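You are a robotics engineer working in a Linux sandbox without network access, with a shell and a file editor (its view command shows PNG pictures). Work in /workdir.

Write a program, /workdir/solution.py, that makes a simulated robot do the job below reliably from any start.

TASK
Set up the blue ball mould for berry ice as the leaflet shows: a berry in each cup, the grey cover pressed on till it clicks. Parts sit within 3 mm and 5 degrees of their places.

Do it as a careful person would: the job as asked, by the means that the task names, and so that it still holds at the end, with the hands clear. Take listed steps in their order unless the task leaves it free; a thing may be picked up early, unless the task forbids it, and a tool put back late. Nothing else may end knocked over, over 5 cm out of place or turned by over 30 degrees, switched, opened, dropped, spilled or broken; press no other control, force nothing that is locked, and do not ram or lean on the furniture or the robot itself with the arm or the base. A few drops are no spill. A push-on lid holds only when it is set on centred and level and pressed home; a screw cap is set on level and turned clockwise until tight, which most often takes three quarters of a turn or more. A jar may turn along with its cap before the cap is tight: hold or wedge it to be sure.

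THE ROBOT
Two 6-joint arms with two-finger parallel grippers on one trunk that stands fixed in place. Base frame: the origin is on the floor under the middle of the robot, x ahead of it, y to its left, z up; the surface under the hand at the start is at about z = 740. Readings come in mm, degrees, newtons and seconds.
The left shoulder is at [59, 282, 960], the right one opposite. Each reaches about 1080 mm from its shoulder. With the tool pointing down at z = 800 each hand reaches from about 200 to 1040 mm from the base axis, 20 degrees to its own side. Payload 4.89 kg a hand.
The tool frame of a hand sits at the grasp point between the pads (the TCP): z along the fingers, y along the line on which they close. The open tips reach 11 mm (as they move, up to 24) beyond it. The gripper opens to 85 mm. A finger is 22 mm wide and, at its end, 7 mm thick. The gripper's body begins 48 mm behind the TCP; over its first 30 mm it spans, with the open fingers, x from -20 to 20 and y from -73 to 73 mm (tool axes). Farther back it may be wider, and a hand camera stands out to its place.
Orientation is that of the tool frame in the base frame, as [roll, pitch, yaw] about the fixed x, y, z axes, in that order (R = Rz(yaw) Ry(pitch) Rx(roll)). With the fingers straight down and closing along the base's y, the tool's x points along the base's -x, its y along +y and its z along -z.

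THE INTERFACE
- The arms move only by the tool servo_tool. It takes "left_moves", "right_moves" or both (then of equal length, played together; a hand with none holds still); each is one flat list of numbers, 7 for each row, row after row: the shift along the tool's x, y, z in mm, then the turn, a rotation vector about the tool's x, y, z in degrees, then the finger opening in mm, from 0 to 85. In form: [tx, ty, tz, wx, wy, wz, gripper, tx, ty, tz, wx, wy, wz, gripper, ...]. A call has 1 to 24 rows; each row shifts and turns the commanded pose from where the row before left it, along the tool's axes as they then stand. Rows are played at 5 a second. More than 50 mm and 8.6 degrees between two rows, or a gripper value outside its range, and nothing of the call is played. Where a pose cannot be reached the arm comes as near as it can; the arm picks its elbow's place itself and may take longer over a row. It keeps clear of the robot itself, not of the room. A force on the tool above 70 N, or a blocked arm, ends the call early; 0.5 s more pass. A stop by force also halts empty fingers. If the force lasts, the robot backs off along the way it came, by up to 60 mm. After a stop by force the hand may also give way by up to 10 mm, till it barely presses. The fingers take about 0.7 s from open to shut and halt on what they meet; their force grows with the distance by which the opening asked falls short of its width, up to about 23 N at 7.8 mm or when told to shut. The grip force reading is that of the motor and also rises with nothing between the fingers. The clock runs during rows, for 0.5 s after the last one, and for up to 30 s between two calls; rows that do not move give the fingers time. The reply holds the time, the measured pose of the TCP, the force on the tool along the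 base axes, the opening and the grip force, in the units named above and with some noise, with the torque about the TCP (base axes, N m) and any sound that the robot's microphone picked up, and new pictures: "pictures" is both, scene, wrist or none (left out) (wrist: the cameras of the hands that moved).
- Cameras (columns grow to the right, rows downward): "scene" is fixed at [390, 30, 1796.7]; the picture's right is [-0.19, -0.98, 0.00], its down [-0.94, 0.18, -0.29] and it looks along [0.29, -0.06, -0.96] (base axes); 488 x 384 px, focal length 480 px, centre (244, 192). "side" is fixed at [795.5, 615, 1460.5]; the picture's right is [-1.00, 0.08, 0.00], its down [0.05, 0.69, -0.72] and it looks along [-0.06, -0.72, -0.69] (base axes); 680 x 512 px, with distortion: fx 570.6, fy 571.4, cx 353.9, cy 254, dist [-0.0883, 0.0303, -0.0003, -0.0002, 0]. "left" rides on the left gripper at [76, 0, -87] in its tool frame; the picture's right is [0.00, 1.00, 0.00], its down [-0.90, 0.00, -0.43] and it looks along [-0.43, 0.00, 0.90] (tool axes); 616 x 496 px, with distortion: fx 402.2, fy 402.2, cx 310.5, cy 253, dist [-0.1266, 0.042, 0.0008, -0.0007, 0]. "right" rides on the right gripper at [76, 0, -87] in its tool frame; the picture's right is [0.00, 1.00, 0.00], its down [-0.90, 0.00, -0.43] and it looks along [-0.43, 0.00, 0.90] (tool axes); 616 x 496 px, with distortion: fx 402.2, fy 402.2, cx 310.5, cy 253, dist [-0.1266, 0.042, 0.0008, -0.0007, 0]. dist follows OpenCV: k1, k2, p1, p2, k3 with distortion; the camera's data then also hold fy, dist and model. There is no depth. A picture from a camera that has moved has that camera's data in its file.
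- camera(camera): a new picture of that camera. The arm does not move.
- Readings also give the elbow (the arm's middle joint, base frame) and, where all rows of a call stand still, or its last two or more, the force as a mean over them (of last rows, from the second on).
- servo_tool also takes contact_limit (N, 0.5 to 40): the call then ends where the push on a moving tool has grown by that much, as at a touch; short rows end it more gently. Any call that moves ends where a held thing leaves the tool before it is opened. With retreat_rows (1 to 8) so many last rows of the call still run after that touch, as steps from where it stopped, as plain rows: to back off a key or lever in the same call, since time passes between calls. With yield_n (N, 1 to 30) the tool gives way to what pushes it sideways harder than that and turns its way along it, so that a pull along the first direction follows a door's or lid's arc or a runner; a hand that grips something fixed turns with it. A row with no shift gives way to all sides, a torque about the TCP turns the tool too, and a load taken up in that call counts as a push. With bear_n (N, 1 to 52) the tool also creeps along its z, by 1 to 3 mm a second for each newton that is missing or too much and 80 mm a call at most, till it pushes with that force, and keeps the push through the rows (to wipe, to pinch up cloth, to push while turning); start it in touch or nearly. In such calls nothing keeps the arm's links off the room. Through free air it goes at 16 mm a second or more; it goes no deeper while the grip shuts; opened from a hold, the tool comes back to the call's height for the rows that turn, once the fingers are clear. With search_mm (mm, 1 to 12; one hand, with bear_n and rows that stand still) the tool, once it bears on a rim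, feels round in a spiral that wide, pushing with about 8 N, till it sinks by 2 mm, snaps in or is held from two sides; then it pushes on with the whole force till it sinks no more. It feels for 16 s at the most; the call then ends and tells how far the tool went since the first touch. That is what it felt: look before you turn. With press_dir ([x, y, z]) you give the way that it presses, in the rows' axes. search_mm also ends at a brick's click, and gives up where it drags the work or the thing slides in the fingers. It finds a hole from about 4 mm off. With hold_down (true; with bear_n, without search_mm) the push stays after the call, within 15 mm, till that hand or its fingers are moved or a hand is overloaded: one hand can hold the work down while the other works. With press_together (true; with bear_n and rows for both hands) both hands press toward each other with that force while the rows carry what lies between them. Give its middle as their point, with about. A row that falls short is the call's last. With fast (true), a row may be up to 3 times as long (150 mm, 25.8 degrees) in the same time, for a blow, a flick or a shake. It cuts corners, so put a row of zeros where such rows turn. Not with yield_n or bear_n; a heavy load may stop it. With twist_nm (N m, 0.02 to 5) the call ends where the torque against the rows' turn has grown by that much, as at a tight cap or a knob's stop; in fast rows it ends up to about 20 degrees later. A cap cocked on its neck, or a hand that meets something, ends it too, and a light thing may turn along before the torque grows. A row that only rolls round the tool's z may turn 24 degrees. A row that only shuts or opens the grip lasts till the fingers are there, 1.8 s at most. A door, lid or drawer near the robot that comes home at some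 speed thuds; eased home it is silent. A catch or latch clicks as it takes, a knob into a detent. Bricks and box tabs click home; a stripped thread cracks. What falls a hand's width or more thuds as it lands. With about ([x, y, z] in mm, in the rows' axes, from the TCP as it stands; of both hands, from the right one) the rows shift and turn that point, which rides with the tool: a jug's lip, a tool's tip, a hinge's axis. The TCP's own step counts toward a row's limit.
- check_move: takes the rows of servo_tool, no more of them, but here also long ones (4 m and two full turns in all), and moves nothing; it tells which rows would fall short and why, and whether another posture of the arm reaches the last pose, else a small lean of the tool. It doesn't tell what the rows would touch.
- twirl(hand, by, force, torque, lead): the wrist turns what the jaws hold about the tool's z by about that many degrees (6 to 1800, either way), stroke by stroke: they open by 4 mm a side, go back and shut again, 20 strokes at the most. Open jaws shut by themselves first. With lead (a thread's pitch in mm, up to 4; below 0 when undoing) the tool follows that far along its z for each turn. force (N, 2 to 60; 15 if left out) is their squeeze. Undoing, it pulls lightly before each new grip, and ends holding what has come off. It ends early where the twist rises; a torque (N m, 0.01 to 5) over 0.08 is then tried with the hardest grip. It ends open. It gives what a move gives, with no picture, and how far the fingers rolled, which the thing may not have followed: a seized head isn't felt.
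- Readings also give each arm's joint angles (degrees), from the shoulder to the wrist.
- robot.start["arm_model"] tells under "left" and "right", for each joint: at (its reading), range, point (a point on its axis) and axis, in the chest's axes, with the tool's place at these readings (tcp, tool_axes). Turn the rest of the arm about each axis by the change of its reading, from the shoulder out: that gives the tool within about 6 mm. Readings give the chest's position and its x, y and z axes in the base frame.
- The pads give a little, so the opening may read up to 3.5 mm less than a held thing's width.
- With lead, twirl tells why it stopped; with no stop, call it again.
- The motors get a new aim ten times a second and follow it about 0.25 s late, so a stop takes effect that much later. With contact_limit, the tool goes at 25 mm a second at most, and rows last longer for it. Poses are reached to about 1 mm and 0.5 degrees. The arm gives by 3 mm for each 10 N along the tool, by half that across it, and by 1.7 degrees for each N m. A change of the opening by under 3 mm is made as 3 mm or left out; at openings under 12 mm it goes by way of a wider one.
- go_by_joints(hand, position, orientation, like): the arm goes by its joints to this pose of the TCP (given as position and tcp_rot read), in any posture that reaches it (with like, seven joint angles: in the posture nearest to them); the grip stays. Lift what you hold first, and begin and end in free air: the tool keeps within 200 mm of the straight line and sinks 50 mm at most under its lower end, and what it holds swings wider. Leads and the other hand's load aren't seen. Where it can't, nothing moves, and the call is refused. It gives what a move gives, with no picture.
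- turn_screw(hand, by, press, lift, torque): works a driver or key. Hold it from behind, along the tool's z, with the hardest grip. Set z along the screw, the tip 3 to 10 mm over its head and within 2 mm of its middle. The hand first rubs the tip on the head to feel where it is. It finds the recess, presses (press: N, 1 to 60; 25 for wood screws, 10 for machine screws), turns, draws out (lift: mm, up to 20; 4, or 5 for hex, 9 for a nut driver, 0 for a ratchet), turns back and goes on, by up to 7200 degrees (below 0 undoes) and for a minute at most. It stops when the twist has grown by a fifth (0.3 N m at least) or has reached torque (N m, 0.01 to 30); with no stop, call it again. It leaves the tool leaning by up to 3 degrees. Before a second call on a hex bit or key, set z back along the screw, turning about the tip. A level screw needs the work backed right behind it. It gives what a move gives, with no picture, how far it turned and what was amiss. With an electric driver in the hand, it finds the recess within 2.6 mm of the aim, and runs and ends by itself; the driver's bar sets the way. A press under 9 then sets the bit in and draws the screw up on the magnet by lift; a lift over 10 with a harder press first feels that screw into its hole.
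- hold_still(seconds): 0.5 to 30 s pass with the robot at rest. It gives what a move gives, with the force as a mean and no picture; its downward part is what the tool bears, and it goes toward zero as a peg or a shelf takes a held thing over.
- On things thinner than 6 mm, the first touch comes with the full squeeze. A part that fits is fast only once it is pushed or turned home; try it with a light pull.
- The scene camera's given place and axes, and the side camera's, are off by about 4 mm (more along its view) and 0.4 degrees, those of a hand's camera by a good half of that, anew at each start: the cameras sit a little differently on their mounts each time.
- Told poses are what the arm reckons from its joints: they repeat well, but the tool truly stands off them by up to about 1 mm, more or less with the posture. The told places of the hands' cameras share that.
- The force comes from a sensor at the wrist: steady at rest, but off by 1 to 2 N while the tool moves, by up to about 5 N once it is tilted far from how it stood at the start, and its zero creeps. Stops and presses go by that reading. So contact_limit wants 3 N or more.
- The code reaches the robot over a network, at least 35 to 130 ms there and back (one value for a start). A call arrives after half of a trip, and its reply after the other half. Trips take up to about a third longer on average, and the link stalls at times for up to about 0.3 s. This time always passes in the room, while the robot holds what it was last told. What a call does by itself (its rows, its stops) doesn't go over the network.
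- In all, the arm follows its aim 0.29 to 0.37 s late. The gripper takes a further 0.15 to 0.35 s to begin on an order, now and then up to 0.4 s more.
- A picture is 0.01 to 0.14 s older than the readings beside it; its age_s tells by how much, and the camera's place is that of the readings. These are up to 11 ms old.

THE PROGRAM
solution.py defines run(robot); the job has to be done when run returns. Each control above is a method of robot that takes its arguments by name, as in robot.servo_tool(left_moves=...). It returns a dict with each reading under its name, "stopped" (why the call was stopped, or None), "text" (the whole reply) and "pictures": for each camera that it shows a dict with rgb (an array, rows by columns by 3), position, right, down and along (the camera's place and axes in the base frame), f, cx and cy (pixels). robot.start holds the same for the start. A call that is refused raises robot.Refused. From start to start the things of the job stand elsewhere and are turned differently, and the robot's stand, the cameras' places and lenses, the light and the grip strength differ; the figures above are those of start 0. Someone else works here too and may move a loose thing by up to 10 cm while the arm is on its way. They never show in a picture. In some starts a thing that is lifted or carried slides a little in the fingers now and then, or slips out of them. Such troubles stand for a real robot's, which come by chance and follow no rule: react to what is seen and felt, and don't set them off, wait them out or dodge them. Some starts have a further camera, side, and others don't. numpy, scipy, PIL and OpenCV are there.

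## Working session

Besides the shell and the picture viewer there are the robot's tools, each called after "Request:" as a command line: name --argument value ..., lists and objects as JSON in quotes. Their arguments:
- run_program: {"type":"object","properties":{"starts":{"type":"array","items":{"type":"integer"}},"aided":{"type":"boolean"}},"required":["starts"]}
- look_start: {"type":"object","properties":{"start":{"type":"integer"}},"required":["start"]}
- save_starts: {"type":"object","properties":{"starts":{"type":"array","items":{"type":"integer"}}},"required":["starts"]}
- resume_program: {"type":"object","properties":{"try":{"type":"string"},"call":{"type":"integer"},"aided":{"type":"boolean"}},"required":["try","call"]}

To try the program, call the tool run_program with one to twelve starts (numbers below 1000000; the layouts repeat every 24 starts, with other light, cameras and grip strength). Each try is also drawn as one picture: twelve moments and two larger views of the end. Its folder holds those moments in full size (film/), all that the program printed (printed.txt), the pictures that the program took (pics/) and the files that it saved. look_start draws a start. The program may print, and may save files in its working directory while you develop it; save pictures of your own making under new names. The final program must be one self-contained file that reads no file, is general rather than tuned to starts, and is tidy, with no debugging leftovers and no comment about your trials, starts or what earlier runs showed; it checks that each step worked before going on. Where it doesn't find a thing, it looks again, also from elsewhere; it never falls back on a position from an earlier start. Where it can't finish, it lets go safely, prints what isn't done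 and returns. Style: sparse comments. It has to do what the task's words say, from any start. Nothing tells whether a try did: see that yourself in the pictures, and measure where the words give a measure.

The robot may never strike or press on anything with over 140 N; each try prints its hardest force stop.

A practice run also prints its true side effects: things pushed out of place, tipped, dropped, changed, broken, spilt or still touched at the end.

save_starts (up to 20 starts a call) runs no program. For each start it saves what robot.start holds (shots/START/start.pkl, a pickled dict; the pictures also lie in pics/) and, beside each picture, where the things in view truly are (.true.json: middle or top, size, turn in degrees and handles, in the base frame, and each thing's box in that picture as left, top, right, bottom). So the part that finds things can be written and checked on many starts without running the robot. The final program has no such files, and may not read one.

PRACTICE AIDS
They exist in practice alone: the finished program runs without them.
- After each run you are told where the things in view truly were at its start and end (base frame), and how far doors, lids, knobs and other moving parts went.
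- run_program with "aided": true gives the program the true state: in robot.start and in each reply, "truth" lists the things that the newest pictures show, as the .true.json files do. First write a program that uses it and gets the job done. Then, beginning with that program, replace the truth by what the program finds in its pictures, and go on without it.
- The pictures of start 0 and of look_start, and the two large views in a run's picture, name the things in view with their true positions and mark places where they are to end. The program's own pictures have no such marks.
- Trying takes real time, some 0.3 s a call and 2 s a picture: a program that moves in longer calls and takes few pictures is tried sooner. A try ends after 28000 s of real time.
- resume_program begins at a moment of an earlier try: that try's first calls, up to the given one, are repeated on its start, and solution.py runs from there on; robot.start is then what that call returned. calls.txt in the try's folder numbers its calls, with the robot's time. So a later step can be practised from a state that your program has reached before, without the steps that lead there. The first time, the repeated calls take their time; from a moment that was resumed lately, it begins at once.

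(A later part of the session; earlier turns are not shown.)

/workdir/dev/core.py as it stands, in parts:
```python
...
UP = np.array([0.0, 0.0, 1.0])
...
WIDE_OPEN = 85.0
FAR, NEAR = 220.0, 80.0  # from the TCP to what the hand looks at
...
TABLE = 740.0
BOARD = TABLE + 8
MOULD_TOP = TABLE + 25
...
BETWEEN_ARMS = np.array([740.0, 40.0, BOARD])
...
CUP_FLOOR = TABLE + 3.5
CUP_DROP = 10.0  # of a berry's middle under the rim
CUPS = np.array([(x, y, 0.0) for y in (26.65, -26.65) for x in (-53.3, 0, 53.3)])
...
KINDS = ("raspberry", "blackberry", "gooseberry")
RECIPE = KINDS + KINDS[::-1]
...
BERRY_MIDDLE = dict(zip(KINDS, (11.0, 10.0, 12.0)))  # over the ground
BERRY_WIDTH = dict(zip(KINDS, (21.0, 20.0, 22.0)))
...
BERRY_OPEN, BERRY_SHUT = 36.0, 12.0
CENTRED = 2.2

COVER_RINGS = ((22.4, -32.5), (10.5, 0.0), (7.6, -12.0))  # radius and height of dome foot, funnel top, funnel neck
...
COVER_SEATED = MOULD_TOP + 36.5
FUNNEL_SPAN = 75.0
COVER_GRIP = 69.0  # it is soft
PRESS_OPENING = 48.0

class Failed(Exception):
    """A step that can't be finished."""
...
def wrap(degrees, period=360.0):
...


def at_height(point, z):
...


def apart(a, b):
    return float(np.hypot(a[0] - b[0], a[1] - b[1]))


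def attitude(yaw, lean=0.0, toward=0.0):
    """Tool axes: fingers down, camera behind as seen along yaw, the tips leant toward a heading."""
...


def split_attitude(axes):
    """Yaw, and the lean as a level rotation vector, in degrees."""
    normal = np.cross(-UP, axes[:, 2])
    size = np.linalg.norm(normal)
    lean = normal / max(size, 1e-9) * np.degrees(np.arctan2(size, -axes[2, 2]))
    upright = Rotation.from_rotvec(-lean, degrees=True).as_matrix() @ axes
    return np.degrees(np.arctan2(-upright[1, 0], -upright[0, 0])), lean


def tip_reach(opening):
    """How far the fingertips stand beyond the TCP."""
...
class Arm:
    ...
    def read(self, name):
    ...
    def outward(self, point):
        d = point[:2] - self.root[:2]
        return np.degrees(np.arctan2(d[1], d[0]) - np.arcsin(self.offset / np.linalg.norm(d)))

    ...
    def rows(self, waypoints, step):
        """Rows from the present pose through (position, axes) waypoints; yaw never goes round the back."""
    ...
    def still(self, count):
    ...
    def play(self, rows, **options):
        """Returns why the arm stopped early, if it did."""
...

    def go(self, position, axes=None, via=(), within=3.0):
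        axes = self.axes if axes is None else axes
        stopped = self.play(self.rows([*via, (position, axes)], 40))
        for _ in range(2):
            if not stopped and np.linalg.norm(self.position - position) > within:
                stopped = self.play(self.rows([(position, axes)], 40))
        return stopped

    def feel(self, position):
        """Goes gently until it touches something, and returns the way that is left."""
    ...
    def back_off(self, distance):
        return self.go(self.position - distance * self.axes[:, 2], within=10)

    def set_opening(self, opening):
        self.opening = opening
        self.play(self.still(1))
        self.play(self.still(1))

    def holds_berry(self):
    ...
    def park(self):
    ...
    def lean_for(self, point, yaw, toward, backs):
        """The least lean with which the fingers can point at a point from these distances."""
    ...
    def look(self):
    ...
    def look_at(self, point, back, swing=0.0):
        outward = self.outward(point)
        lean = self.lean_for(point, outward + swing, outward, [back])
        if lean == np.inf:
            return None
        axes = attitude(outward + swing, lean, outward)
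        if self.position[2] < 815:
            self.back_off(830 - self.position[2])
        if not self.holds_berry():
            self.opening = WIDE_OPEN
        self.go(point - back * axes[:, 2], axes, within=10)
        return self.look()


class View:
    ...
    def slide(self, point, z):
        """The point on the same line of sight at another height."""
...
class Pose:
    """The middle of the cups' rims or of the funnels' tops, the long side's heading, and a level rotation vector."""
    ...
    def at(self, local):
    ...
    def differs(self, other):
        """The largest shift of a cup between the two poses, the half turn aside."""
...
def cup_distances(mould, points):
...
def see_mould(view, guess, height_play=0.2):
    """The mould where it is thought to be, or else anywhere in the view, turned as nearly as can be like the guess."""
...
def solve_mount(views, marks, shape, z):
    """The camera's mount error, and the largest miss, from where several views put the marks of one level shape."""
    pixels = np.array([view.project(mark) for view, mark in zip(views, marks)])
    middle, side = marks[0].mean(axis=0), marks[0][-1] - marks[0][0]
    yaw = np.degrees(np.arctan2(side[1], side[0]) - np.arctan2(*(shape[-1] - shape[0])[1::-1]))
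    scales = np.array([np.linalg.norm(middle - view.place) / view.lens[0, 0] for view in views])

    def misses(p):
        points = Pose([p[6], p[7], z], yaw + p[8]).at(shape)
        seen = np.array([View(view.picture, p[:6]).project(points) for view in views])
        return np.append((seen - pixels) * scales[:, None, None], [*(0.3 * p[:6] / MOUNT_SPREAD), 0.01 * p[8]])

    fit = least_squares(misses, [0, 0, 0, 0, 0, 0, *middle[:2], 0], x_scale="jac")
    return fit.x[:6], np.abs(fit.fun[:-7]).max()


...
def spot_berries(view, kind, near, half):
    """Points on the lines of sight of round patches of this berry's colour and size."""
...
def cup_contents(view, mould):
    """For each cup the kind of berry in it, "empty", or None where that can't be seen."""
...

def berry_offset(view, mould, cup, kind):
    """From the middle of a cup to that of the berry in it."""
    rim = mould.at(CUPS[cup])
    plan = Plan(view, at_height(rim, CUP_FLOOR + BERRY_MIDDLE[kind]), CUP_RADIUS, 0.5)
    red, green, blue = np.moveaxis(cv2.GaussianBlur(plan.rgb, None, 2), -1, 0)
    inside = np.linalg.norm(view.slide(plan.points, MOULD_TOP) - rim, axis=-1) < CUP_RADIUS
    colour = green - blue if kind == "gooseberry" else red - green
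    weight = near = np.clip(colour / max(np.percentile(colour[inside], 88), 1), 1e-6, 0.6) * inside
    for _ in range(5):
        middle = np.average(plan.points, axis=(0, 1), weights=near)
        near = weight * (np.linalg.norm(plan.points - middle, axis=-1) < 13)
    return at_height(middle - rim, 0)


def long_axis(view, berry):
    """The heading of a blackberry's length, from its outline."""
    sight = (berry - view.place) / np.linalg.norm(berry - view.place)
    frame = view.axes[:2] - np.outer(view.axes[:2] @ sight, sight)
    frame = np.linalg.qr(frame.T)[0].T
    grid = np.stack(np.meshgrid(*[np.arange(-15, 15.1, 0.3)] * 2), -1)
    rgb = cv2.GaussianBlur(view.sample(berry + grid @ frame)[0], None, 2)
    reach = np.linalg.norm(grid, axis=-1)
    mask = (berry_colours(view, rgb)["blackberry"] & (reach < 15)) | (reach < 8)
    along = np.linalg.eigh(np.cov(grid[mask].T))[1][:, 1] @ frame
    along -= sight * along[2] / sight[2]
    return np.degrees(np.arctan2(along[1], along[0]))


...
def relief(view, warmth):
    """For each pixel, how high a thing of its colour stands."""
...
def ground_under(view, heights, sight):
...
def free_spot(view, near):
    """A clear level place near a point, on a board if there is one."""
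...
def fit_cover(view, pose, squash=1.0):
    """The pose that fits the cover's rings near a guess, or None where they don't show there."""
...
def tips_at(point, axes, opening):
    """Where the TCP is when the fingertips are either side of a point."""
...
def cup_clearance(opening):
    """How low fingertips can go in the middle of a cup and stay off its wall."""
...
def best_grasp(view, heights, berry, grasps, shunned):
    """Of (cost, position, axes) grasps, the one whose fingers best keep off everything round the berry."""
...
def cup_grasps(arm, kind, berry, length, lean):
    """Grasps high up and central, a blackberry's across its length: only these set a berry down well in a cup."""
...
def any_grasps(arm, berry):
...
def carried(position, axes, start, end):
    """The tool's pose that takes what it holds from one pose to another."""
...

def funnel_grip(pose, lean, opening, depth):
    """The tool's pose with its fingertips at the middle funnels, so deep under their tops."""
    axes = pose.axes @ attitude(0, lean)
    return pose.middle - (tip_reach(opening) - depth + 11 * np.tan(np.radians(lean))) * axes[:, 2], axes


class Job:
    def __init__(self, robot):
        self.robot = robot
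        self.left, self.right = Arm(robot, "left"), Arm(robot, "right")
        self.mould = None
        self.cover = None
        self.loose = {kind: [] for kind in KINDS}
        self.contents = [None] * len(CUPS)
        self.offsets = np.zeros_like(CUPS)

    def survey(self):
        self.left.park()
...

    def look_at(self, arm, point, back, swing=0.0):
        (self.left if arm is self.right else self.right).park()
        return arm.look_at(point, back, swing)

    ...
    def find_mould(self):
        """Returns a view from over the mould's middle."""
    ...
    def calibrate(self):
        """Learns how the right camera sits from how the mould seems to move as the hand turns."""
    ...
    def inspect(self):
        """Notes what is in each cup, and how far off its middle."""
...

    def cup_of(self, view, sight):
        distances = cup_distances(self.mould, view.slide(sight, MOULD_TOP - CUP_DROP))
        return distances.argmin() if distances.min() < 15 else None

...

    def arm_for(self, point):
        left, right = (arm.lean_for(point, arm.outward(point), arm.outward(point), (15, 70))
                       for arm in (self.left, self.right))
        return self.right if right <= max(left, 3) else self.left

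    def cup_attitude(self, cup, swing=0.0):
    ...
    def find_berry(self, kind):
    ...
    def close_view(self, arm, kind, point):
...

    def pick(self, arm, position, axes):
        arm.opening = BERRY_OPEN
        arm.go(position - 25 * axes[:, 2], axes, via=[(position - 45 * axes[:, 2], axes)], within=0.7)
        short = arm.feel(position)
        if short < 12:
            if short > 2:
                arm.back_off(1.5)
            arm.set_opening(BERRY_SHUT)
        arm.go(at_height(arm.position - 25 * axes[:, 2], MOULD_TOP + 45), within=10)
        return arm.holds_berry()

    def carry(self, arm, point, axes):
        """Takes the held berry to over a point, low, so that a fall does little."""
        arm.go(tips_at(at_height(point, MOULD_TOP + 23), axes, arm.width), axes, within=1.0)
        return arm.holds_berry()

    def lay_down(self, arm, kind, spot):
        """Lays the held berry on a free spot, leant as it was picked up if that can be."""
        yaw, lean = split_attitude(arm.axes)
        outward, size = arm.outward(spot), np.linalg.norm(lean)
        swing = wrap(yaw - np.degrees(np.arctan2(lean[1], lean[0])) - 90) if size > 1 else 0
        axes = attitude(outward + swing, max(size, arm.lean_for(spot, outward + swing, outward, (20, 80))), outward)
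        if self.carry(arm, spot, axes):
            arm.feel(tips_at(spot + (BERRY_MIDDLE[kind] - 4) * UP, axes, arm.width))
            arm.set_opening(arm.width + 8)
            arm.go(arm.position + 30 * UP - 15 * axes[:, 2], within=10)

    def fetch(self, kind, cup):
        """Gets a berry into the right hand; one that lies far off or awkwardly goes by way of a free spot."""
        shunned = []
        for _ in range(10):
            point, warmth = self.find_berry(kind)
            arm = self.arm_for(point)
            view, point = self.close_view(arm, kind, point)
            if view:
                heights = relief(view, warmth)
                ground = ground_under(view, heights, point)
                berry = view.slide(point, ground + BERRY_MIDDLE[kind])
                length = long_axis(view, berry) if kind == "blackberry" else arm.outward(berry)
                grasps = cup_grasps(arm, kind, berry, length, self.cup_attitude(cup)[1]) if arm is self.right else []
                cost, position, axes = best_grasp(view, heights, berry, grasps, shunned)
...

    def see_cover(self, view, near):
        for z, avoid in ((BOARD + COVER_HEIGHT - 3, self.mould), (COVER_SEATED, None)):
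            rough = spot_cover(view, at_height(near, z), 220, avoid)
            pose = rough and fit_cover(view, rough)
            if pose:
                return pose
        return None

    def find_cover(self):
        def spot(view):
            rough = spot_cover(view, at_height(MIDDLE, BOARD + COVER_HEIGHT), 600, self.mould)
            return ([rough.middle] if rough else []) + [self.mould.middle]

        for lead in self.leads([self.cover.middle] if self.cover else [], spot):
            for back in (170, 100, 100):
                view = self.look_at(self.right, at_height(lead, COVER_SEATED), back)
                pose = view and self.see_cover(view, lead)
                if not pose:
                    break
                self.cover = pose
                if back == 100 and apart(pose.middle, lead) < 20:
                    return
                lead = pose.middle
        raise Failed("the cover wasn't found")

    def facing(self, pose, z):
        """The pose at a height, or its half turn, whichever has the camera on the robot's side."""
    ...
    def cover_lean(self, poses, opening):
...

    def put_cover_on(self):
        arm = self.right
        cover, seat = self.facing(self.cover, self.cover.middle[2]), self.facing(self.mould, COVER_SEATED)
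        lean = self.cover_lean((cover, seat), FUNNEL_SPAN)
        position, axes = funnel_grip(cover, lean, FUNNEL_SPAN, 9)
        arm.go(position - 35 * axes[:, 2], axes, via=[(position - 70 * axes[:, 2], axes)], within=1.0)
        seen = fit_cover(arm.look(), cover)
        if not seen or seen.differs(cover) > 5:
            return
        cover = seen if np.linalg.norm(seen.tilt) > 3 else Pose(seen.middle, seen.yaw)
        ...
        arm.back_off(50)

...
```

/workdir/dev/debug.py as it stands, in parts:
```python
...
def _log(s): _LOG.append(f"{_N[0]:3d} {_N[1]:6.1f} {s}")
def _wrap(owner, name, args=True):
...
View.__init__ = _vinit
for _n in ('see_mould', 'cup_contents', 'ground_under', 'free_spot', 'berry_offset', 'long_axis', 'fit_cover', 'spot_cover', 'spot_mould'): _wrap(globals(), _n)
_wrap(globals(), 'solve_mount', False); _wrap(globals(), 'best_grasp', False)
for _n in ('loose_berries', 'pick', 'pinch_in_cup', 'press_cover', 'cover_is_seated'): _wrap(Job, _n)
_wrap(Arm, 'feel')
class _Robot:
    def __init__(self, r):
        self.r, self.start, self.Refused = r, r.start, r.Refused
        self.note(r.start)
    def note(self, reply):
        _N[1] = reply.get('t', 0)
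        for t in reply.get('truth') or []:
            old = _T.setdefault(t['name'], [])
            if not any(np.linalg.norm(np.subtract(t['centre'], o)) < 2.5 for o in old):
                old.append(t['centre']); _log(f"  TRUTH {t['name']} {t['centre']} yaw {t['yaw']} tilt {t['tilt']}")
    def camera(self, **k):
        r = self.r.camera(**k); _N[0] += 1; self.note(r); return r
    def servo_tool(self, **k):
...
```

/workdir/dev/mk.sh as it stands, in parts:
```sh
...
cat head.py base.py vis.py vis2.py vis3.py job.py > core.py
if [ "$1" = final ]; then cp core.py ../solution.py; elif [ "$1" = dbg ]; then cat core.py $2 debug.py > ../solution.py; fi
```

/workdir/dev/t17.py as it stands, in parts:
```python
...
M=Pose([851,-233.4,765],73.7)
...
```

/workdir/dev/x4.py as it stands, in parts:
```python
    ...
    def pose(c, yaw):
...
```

```bash
cd /workdir/dev && python - <<'E'
h=open('head.py').read()
h=h.replace('''CENTRED = 2.2
''','''NUDGE_SWINGS = (0, 0, 25, -25, 50, -50, 90, 0)
''').replace("PRESS_OPENING = 48.0","PRESS_OPENING = 30.0")
open('head.py','w').write(h)
b=open('base.py').read()
b=b.replace('''        self.play(self.still(1))
        self.play(self.still(1))
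''','''        self.play(self.still(3))
''')
b=b.replace('''        for _ in range(2):
            if not stopped and np.linalg.norm(self.position - position) > within:
                stopped = self.play(self.rows([(position, axes)], 40))
        return stopped
''','''        if not stopped and np.linalg.norm(self.position - position) > within:
            stopped = self.play(self.rows([(position, axes)], 40))
        return stopped
''').replace("via=(), within=3.0","via=(), within=10.0").replace("self.axes[:, 2], within=10)","self.axes[:, 2])").replace("axes, within=10)\n        return self.look()","axes)\n        return self.look()")
b=b.replace('''def apart(a, b):''','''def bearing(vector):
    return np.degrees(np.arctan2(vector[1], vector[0]))


def apart(a, b):''')
b=b.replace("np.degrees(np.arctan2(-upright[1, 0], -upright[0, 0])), lean","bearing(-upright[:, 0]), lean")
b=b.replace("np.degrees(np.arctan2(d[1], d[0]) - np.arcsin(self.offset / np.linalg.norm(d)))","bearing(d) - np.degrees(np.arcsin(self.offset / np.linalg.norm(d)))")
open('base.py','w').write(b)
v=open('vis.py').read()
v=v.replace("yaw = np.degrees(np.arctan2(side[1], side[0]) - np.arctan2(*(shape[-1] - shape[0])[1::-1]))","yaw = bearing(side) - bearing(shape[-1] - shape[0])")
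open('vis.py','w').write(v)
v=open('vis2.py').read()
v=v.replace('''    along -= sight * along[2] / sight[2]
    return np.degrees(np.arctan2(along[1], along[0]))
''','''    return bearing(along - sight * along[2] / sight[2])
''')
v=v.replace('''def berry_offset(''','''def berries_show(view, mould):
    """Whether a bright berry is seen where it should be, as it is even through the cover."""
    return any(found == kind != "blackberry" for found, kind in zip(cup_contents(view, mould), RECIPE))


def berry_offset(''')
open('vis2.py','w').write(v)

j=open('job.py').read()
j=j.replace('''    axes = pose.axes @ attitude(0, lean)
    return pose.middle - (tip_reach(opening) - depth + 11 * np.tan(np.radians(lean))) * axes[:, 2], axes
''','''    axes = pose.axes @ attitude(0, lean)
    return tips_at(pose.middle + (depth - 11 * np.tan(np.radians(lean))) * axes[:, 2], axes, opening), axes
''')
j=j.replace('''        self.offsets = np.zeros_like(CUPS)
''','''        self.offsets = np.zeros_like(CUPS)
        self.nudges = [0] * len(CUPS)
''')
a=j.index('    def cup_of('); b=j.index('    def arm_for(')
j=j[:a]+'''    def in_a_cup(self, view, sight):
        return self.mould and cup_distances(self.mould, view.slide(sight, MOULD_TOP - CUP_DROP)).min() < 15

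    def loose_berries(self, view, kind, near, half):
        return [sight for sight in spot_berries(view, kind, near, half) if not self.in_a_cup(view, sight)]

'''+j[b:]
a=j.index('    def pick('); b=j.index('    def see_cover(')
j=j[:a]+'''    def pick(self, arm, position, axes):
        arm.opening = BERRY_OPEN
        arm.go(position - 25 * axes[:, 2], axes, via=[(position - 45 * axes[:, 2], axes)], within=2)
        short = arm.feel(position)
        if short < 12:
            if short > 2:
                arm.back_off(1.5)
            arm.set_opening(BERRY_SHUT)
        arm.go(at_height(arm.position - 25 * axes[:, 2], MOULD_TOP + 45))
        return arm.holds_berry()

    def carry(self, arm, point, axes):
        """Takes the held berry to over a point, low, so that a fall does little."""
        arm.go(tips_at(at_height(point, MOULD_TOP + 23), axes, arm.width), axes, within=2)
        return arm.holds_berry()

    def find_spot(self, arm):
        spot = free_spot(self.look_at(arm, BETWEEN_ARMS, FAR), BETWEEN_ARMS)
        if spot is None:
            raise Failed("there is no room to lay a berry down")
        return spot

    def lay_down(self, arm, kind, spot):
        """Lays the held berry on a free spot, leant as it was picked up."""
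        yaw, lean = split_attitude(arm.axes)
        outward, size = arm.outward(spot), np.linalg.norm(lean)
        yaw = outward + (wrap(yaw - bearing(lean) - 90) if size > 1 else 0)
        axes = attitude(yaw, max(size, min(arm.lean_for(spot, yaw, outward, (20, 80)), 36)), outward)
        if self.carry(arm, spot, axes):
            arm.feel(tips_at(spot + (BERRY_MIDDLE[kind] - 4) * UP, axes, arm.width))
            arm.set_opening(arm.width + 8)
            arm.go(arm.position + 30 * UP - 15 * axes[:, 2])
        self.lies_near(arm, kind)

    def lies_near(self, arm, kind):
        self.loose[kind].insert(0, at_height(arm.position + 50 * arm.axes[:, 2], BOARD))

    def fetch(self, kind, cup):
        """Gets a berry into the right hand; one that lies far off or awkwardly goes by way of a free spot."""
        shunned = []
        for _ in range(10):
            point, warmth = self.find_berry(kind)
            arm = self.arm_for(point)
            view, point = self.close_view(arm, kind, point)
            if not view:
                self.loose[kind].insert(0, point)
                continue
            heights = relief(view, warmth)
            ground = ground_under(view, heights, point)
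            if ground == MOULD_TOP:
                self.find_mould()
                if self.in_a_cup(view, point):
                    return False
            berry = view.slide(point, ground + BERRY_MIDDLE[kind])
            length = long_axis(view, berry) if kind == "blackberry" else arm.outward(berry)
            grasps = cup_grasps(arm, kind, berry, length, self.cup_attitude(cup)[1]) if arm is self.right else []
            cost, position, axes = best_grasp(view, heights, berry, grasps, shunned)
            spot = None
            if cost > 3:
                spot = self.find_spot(arm)
                cost, position, axes = best_grasp(view, heights, berry, any_grasps(arm, berry), shunned)
            if position is None:
                raise Failed(f"a {kind} lies out of reach")
            shunned.append(split_attitude(axes)[0])
            self.other(arm).park()
            if not self.pick(arm, position, axes):
                self.lies_near(arm, kind)
            elif spot is None:
                return True
            else:
                self.lay_down(arm, kind, spot)
                shunned = []
        raise Failed(f"a {kind} couldn't be picked up")

    def release(self, point, off_middle=0.0):
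        """Lets the berry go as low in its cup as the fingers fit: any lower, they wedge in it and lift the mould."""
        arm = self.right
        axes, width = arm.axes, arm.width
        height = cup_clearance(width + 2 + off_middle) + 11 * np.linalg.norm(axes[:2, 2])
        arm.feel(tips_at(at_height(point, height), axes, width))
        if arm.position[2] - tip_reach(width) > MOULD_TOP + 3:
            arm.go(arm.position + 20 * UP)
            return
        arm.set_opening(width + 2)
        arm.go(arm.position + 8 * UP)
        arm.opening = width + 7
        arm.go(arm.position + 30 * UP, via=[(arm.position, axes)] * 4)

    def put_in_cup(self, cup):
        arm = self.right
        for _ in range(5):
            before = self.mould
            if not self.carry(arm, before.at(CUPS[cup]), self.cup_attitude(cup)[0]):
                self.lies_near(arm, RECIPE[cup])
                return
            seen = see_mould(arm.look(), before)
            if not seen:
                self.find_mould()
                continue
            self.mould = seen
            if seen.differs(before) < 5 and arm.holds_berry():
                self.release(seen.at(CUPS[cup]))
                if not arm.holds_berry():
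                    return
        raise Failed("a berry doesn't go into its cup")

    def pinch_in_cup(self, cup):
        """Reaches down a cup's wall, narrowing as the wall does, and shuts on the berry."""
        arm, rim, kind = self.right, self.mould.at(CUPS[cup]), self.contents[cup]
        swing = 0 if kind == "blackberry" else bearing(self.offsets[cup]) - arm.outward(rim)
        axes = self.cup_attitude(cup, wrap(swing + NUDGE_SWINGS[self.nudges[cup]], 180))[0]
        self.nudges[cup] += 1
        width, lowest = BERRY_WIDTH[kind], CUP_FLOOR + BERRY_MIDDLE[kind] + 2.5
        arm.opening = width + 6.4
        arm.go(tips_at(rim + 23 * UP, axes, width), axes, within=2)
        seen = see_mould(arm.look(), self.mould)
        if not seen or seen.differs(self.mould) > 3:
            return False
        self.mould, rim = seen, seen.at(CUPS[cup])
        for opening in (width + 6.4, width + 3.2, width):
            if opening != arm.opening:
                arm.set_opening(opening)
            if arm.feel(tips_at(at_height(rim, max(cup_clearance(opening) + 1, lowest)), axes, width)) > 5:
                break
        if arm.position[2] - tip_reach(width) < lowest + 2.5:
            arm.set_opening(BERRY_SHUT)
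        arm.go(arm.position + 4 * UP)
        if not arm.holds_berry():
            arm.go(arm.position + 30 * UP)
        return arm.holds_berry()

    def centre(self, cup):
        """Moves a berry to its cup's middle. Shutting rolls it across the jaws, and it rolls part way back."""
        arm = self.right
        if self.pinch_in_cup(cup):
            along, across = np.clip(-self.offsets[cup] @ arm.axes[:, :2] * (1, 0.5), (-5, -2), (5, 2))
            goal = at_height(self.mould.at(CUPS[cup]) + arm.axes @ (along, across, 0), MOULD_TOP)
            arm.go(tips_at(goal, arm.axes, arm.width))
            self.release(goal, abs(along) + 2 * abs(across))
            if arm.holds_berry():
                self.put_in_cup(cup)

    def take_out(self, cup):
        spot = self.find_spot(self.right)
        if self.pinch_in_cup(cup):
            self.right.go(self.right.position + 35 * UP)
            self.lay_down(self.right, self.contents[cup], spot)
            self.nudges[cup] = 0

    def fill(self):
        for _ in range(60):
            self.inspect()
            offsets = np.linalg.norm(self.offsets, axis=1)
            cups = sorted(range(len(CUPS)), key=lambda cup: KINDS.index(RECIPE[cup]))
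            empty = [cup for cup in cups if self.contents[cup] == "empty"]
            held = [cup for cup in cups if self.contents[cup] in KINDS and self.nudges[cup] < len(NUDGE_SWINGS)]
            strays = [cup for cup in held if self.contents[cup] != RECIPE[cup]]
            askew = [cup for cup in held if offsets[cup] > min(2.0 + 0.15 * self.nudges[cup], 2.6)]
            if strays:
                self.take_out(strays[0])
            elif askew:
                self.centre(askew[0])
            elif not empty:
                break
            elif self.fetch(RECIPE[empty[0]], empty[0]):
                self.put_in_cup(empty[0])
        if tuple(self.contents) != RECIPE:
            raise Failed("the cups don't hold what the leaflet shows")

'''+j[b:]
j=j.replace('''    def look_at(self, arm, point, back, swing=0.0):
        (self.left if arm is self.right else self.right).park()
''','''    def other(self, arm):
        return self.left if arm is self.right else self.right

    def look_at(self, arm, point, back, swing=0.0):
        self.other(arm).park()
''')
j=j.replace('''                if back == 100 and apart(pose.middle, lead) < 20:
                    return
''','''                if back == 100 and apart(pose.middle, lead) < 20:
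                    return view
''')
a=j.index('    def put_cover_on(');
j=j[:a]+'''    def grip_cover(self, lean):
        arm = self.right
        cover = self.facing(self.cover, self.cover.middle[2])
        position, axes = funnel_grip(cover, lean, FUNNEL_SPAN, 9)
        arm.go(position - 35 * axes[:, 2], axes, via=[(position - 70 * axes[:, 2], axes)], within=2)
        seen = fit_cover(arm.look(), cover)
        if seen and seen.differs(cover) < 5:
            self.cover = levelled(seen)
            position, axes = funnel_grip(self.cover, lean, FUNNEL_SPAN, 9)
            arm.go(position - 20 * axes[:, 2], axes, within=2)
            if arm.feel(position) < 3:
                arm.set_opening(COVER_GRIP)
        return arm.opening == COVER_GRIP

    def carry_cover(self, goal):
        """Takes the held cover to over a place. Returns a view from there if that shows it still in the fingers."""
        arm, cover = self.right, self.cover
        grip = (arm.position, arm.axes)
        over = Pose(at_height(goal.middle, COVER_SEATED + 22), goal.yaw)
        lifted = Pose(at_height(cover.middle, over.middle[2]), cover.yaw)
        halfway = (lifted.middle + over.middle) / 2
        halfway = Pose([min(halfway[0], 800), *halfway[1:]], (lifted.yaw + over.yaw) / 2)
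        stopped = arm.go(*carried(*grip, cover, over), via=[carried(*grip, cover, pose) for pose in (lifted, halfway)])
        view = arm.look()
        expected = Pose(arm.position + arm.axes @ grip[1].T @ (cover.middle - grip[0]),
                        cover.yaw + split_attitude(arm.axes)[0] - split_attitude(grip[1])[0])
        held = fit_cover(view, expected, min(arm.width / FUNNEL_SPAN, 1))
        self.cover = levelled(held or expected)
        return view if held and not stopped else None

    def move_cover(self, goal, rest=None):
        """Sets the cover down on a place; with rest, that is the mould, and it goes back to rest if the mould has gone."""
        arm = self.right
        goal = self.facing(goal, goal.middle[2])
        if self.grip_cover(self.cover_lean((self.facing(self.cover, self.cover.middle[2]), goal), FUNNEL_SPAN)):
            view = self.carry_cover(goal)
            if view and rest and not berries_show(view, self.mould):
                goal = self.facing(rest, rest.middle[2])
                view = self.carry_cover(goal)
            if view:
                position, axes = carried(arm.position, arm.axes, self.cover, goal)
                arm.go(position + 15 * UP, axes, within=2)
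                arm.feel(position - 3 * UP)
                self.cover = goal
            arm.set_opening(WIDE_OPEN)
        arm.back_off(50)

    def cover_is_seated(self, view):
        return (self.cover.differs(self.mould) < 4 and np.linalg.norm(self.cover.tilt) < 4
                and abs(self.cover.middle[2] - COVER_SEATED) < 5 and berries_show(view, self.mould))

    def press_cover(self):
        """Presses on the two middle funnels, harder by steps, and tells whether the cover clicked."""
        arm = self.right
        seat = self.facing(Pose(self.cover.middle, self.cover.yaw), COVER_SEATED)
        position, axes = funnel_grip(seat, self.cover_lean([seat], PRESS_OPENING), PRESS_OPENING, 0)
        arm.opening = PRESS_OPENING
        arm.go(position + 15 * UP, axes, via=[(position + 45 * UP, axes)], within=2)
        if arm.feel(position - 5 * UP) < 1:
            arm.go(position + 50 * UP)
            return False
        clicked, stopped, steps = False, None, 0
        while not (clicked or stopped) and arm.read("ft_force")[2] < 55 and arm.position[2] > position[2] - 9:
            stopped = arm.play([[*(arm.axes.T @ (-2.5 * UP)), 0, 0, 0, arm.opening]])
            clicked, steps = "snap" in str(arm.reply.get("heard")), steps + 1
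        arm.play([[*(arm.axes.T @ (2.5 * UP)), 0, 0, 0, arm.opening]] * (steps + 3))
        arm.go(position + 50 * UP)
        return clicked

    def close(self):
        rest, clicked = None, False
        for _ in range(14):
            view = self.find_cover()
            rest = rest or Pose(self.cover.middle, self.cover.yaw)
            seated = self.cover_is_seated(view)
            if seated and clicked:
                return
            if seated and self.press_cover():
                clicked = True
                continue
            if self.cover.middle[2] > COVER_SEATED - 7 or apart(self.cover.middle, self.mould.middle) < 110:
                self.move_cover(rest)
            else:
                self.move_cover(Pose(at_height(self.mould.middle, COVER_SEATED), self.mould.yaw), rest)
            if apart(self.cover.middle, rest.middle) < 1:
                self.fill()
        raise Failed("the cover hasn't clicked on")

    def let_go(self):
        for arm in (self.left, self.right):
            if arm.holds_berry() or arm.opening == COVER_GRIP:
                arm.feel(at_height(arm.position, TABLE + 26))
                arm.set_opening(min(arm.width + 12, WIDE_OPEN))
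            arm.park()


def run(robot):
    job = Job(robot)
    undone = ["the berries", "the cover"]
    try:
        job.calibrate()
        job.fill()
        undone.pop(0)
        job.close()
        worst = np.linalg.norm(job.offsets, axis=1).max()
        print(f"The cover has clicked on. Each cup holds its berry, at most {worst:.1f} mm off its middle.")
    except (Failed, robot.Refused) as error:
        print(f"Not done: {' and '.join(undone)}, because {error}.")
    job.let_go()
'''
j=j.replace('''def funnel_grip(''','''def levelled(pose):
    """Small tilts are within the error of a fit."""
    return pose if np.linalg.norm(pose.tilt) > 3 else Pose(pose.middle, pose.yaw)


def funnel_grip(''')
open('job.py','w').write(j)
d=open('debug.py').read()
d=d.replace("'berry_offset', 'long_axis', ","'berries_show', 'long_axis', ")
d=d.replace("_wrap(Arm, 'feel')","""_wrap(Arm, 'feel')
_ins = Job.inspect
def _inspect(self):
    _ins(self); T = self.right.reply.get('truth') or []; M = [t for t in T if 'mould' in t['name']]; s = ''
    for cup, k in enumerate(self.contents):
        if k in KINDS:
            s += f" | {cup}{k[0]} {self.offsets[cup][:2]}"
            B = [t for t in T if k in t['name']]
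            if M and B:
                P = Pose(at_height(M[0]['centre'], 765), M[0]['yaw'] + wrap(self.mould.yaw - M[0]['yaw'] + 90) // 180 * 180); P = Pose(P.middle, self.mould.yaw + wrap(M[0]['yaw'] - self.mould.yaw, 180))
                t = min(B, key=lambda t: apart(t['centre'], P.at(CUPS[cup]))); s += f" T{(np.array(t['centre']) - P.at(CUPS[cup]))[:2]}t{t['tilt']}"
    _log('INSPECT' + s)
Job.inspect = _inspect""")
open('debug.py','w').write(d)
E
cd .. && sh dev/mk.sh dbg && python -c "import solution" && python -m pyflakes dev/core.py 2>&1 | head
```

```text
python3.13: No module named pyflakes
```

Request:
run_program --starts '[0,1,2,3]' --aided true

```text
start 0: the program ran to its end; ended at 322 s after 202 calls; force stops 0; side effects: none; picture: runs/018_start0/film.png
truly, at the start (base frame, mm): blue ball mould middle [724.0, -139.0, 753.0], turned -151.0 degrees; frozen raspberry middle [659.0, 252.0, 759.0], turned -173.0 degrees; frozen raspberry middle [659.0, 144.0, 759.0], turned 157.0 degrees; frozen blackberry middle [635.0, 248.0, 758.0], turned 168.0 degrees; frozen blackberry middle [785.0, 70.0, 758.0], turned -116.0 degrees; frozen gooseberry middle [676.0, 50.0, 760.0], turned 79.0 degrees; frozen gooseberry middle [646.0, 92.0, 760.0], turned 77.0 degrees; grey dome cover middle [792.0, -439.0, 767.0], turned 88.0 degrees; white berry board middle [732.0, 163.0, 745.0], turned -84.0 degrees; green cover board middle [759.0, -417.0, 745.0], turned -89.0 degrees
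truly, at the end (base frame, mm): blue ball mould middle [724.0, -135.0, 753.0], turned -150.0 degrees; frozen raspberry middle [783.0, -130.0, 755.0], turned -168.0 degrees; frozen raspberry middle [664.0, -138.0, 755.0], turned 136.0 degrees; frozen blackberry middle [736.0, -157.0, 754.0], turned 117.0 degrees; frozen blackberry middle [711.0, -112.0, 754.0], turned -47.0 degrees; frozen gooseberry middle [756.0, -86.0, 756.0], turned 68.0 degrees; frozen gooseberry middle [691.0, -183.0, 756.0], turned 51.0 degrees; grey dome cover middle [724.0, -135.0, 780.0], turned -150.0 degrees; green cover board middle [759.0, -417.0, 745.0], turned -89.0 degrees
The cover has clicked on. Each cup holds its berry, at most 1.6 mm off its middle.
calls 202 t 322.4 events ['194:HEARD snap', '195:STOP stopped in row 9 (right hand): the held thing left the tool; the ']

start 1: the program ran to its end; ended at 446 s after 265 calls; force stops 0; side effects: none; picture: runs/018_start1/film.png
truly, at the start (base frame, mm): blue ball mould middle [852.0, -236.0, 753.0], turned -107.0 degrees; frozen raspberry middle [742.0, -66.0, 759.0], turned -76.0 degrees; frozen raspberry middle [915.0, 84.0, 759.0], turned -47.0 degrees; frozen blackberry middle [818.0, 116.0, 758.0], turned -71.0 degrees; frozen blackberry middle [733.0, 74.0, 758.0], turned -120.0 degrees; frozen gooseberry middle [902.0, 32.0, 760.0], turned 34.0 degrees; frozen gooseberry middle [780.0, 47.0, 760.0], turned -99.0 degrees; grey dome cover middle [839.0, -545.0, 767.0], turned -91.0 degrees; white berry board middle [815.0, 18.0, 745.0], turned -95.0 degrees
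truly, at the end (base frame, mm): blue ball mould middle [851.0, -233.0, 753.0], turned -107.0 degrees; frozen raspberry middle [812.0, -276.0, 755.0], turned -95.0 degrees; frozen raspberry middle [892.0, -190.0, 755.0], turned -66.0 degrees; frozen blackberry middle [842.0, -177.0, 753.0], turned 121.0 degrees; frozen blackberry middle [826.0, -225.0, 753.0], turned -88.0 degrees; frozen gooseberry middle [902.0, 32.0, 760.0], turned 34.0 degrees; frozen gooseberry middle [780.0, 47.0, 760.0], turned -99.0 degrees; grey dome cover middle [839.0, -545.0, 767.0], turned -91.0 degrees
Not done: the berries and the cover, because no loose blackberry was found.
calls 265 t 445.9 events ['108:STOP stopped in row 8 (right hand): the held thing left the tool; the ', '189:STOP stopped in row 1 (right hand): the held thing left the tool; the ']

start 2: the program ran to its end; ended at 368 s after 213 calls; force stops 0; side effects: none; picture: runs/018_start2/film.png
truly, at the start (base frame, mm): blue ball mould middle [773.0, -262.0, 753.0], turned -49.0 degrees; frozen raspberry middle [798.0, 179.0, 751.0], turned 12.0 degrees; frozen raspberry middle [658.0, -38.0, 759.0], turned 108.0 degrees; frozen blackberry middle [809.0, 14.0, 758.0], turned 112.0 degrees; frozen blackberry middle [849.0, -130.0, 750.0], turned -6.0 degrees; frozen gooseberry middle [814.0, 132.0, 760.0], turned -173.0 degrees; frozen gooseberry middle [737.0, -59.0, 760.0], turned -40.0 degrees; grey dome cover middle [767.0, -543.0, 767.0], turned -85.0 degrees; green cover board middle [753.0, -528.0, 745.0], turned -105.0 degrees; white berry board middle [728.0, 48.0, 745.0], turned -90.0 degrees
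truly, at the end (base frame, mm): blue ball mould middle [772.0, -258.0, 753.0], turned -49.0 degrees; frozen raspberry middle [787.0, -315.0, 755.0], turned 56.0 degrees; frozen raspberry middle [756.0, -201.0, 755.0], turned 91.0 degrees; frozen blackberry middle [753.0, -275.0, 753.0], turned 96.0 degrees; frozen blackberry middle [792.0, -241.0, 753.0], turned -86.0 degrees; frozen gooseberry middle [717.0, -236.0, 756.0], turned 152.0 degrees; frozen gooseberry middle [826.0, -280.0, 756.0], turned -59.0 degrees; grey dome cover middle [772.0, -258.0, 780.0], turned -49.0 degrees; green cover board middle [753.0, -528.0, 745.0], turned -105.0 degrees
The cover has clicked on. Each cup holds its berry, at most 1.7 mm off its middle.
calls 213 t 367.7 events ['205:HEARD snap']

start 3: the program ran to its end; ended at 389 s after 214 calls; force stops 0; side effects: none; picture: runs/018_start3/film.png
truly, at the start (base frame, mm): blue ball mould middle [862.0, -260.0, 753.0], turned -24.0 degrees; frozen raspberry middle [979.0, 93.0, 751.0], turned -99.0 degrees; frozen raspberry middle [764.0, 28.0, 759.0], turned 52.0 degrees; frozen blackberry middle [960.0, -79.0, 750.0], turned 25.0 degrees; frozen blackberry middle [825.0, -30.0, 758.0], turned -10.0 degrees; frozen gooseberry middle [891.0, 85.0, 760.0], turned 9.0 degrees; frozen gooseberry middle [807.0, 120.0, 760.0], turned 156.0 degrees; grey dome cover middle [863.0, -576.0, 767.0], turned 73.0 degrees; white berry board middle [818.0, 16.0, 745.0], turned -81.0 degrees
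truly, at the end (base frame, mm): blue ball mould middle [863.0, -259.0, 753.0], turned -24.0 degrees; frozen raspberry middle [900.0, -305.0, 755.0], turned -132.0 degrees; frozen raspberry middle [825.0, -214.0, 755.0], turned 40.0 degrees; frozen blackberry middle [852.0, -283.0, 753.0], turned 115.0 degrees; frozen blackberry middle [872.0, -235.0, 753.0], turned -86.0 degrees; frozen gooseberry middle [922.0, -256.0, 756.0], turned -18.0 degrees; frozen gooseberry middle [803.0, -262.0, 756.0], turned 140.0 degrees; grey dome cover middle [863.0, -259.0, 780.0], turned 156.0 degrees
The cover has clicked on. Each cup holds its berry, at most 1.6 mm off its middle.
calls 214 t 388.8 events ['206:HEARD snap', '207:STOP stopped in row 9 (right hand): the held thing left the tool; the ']
```

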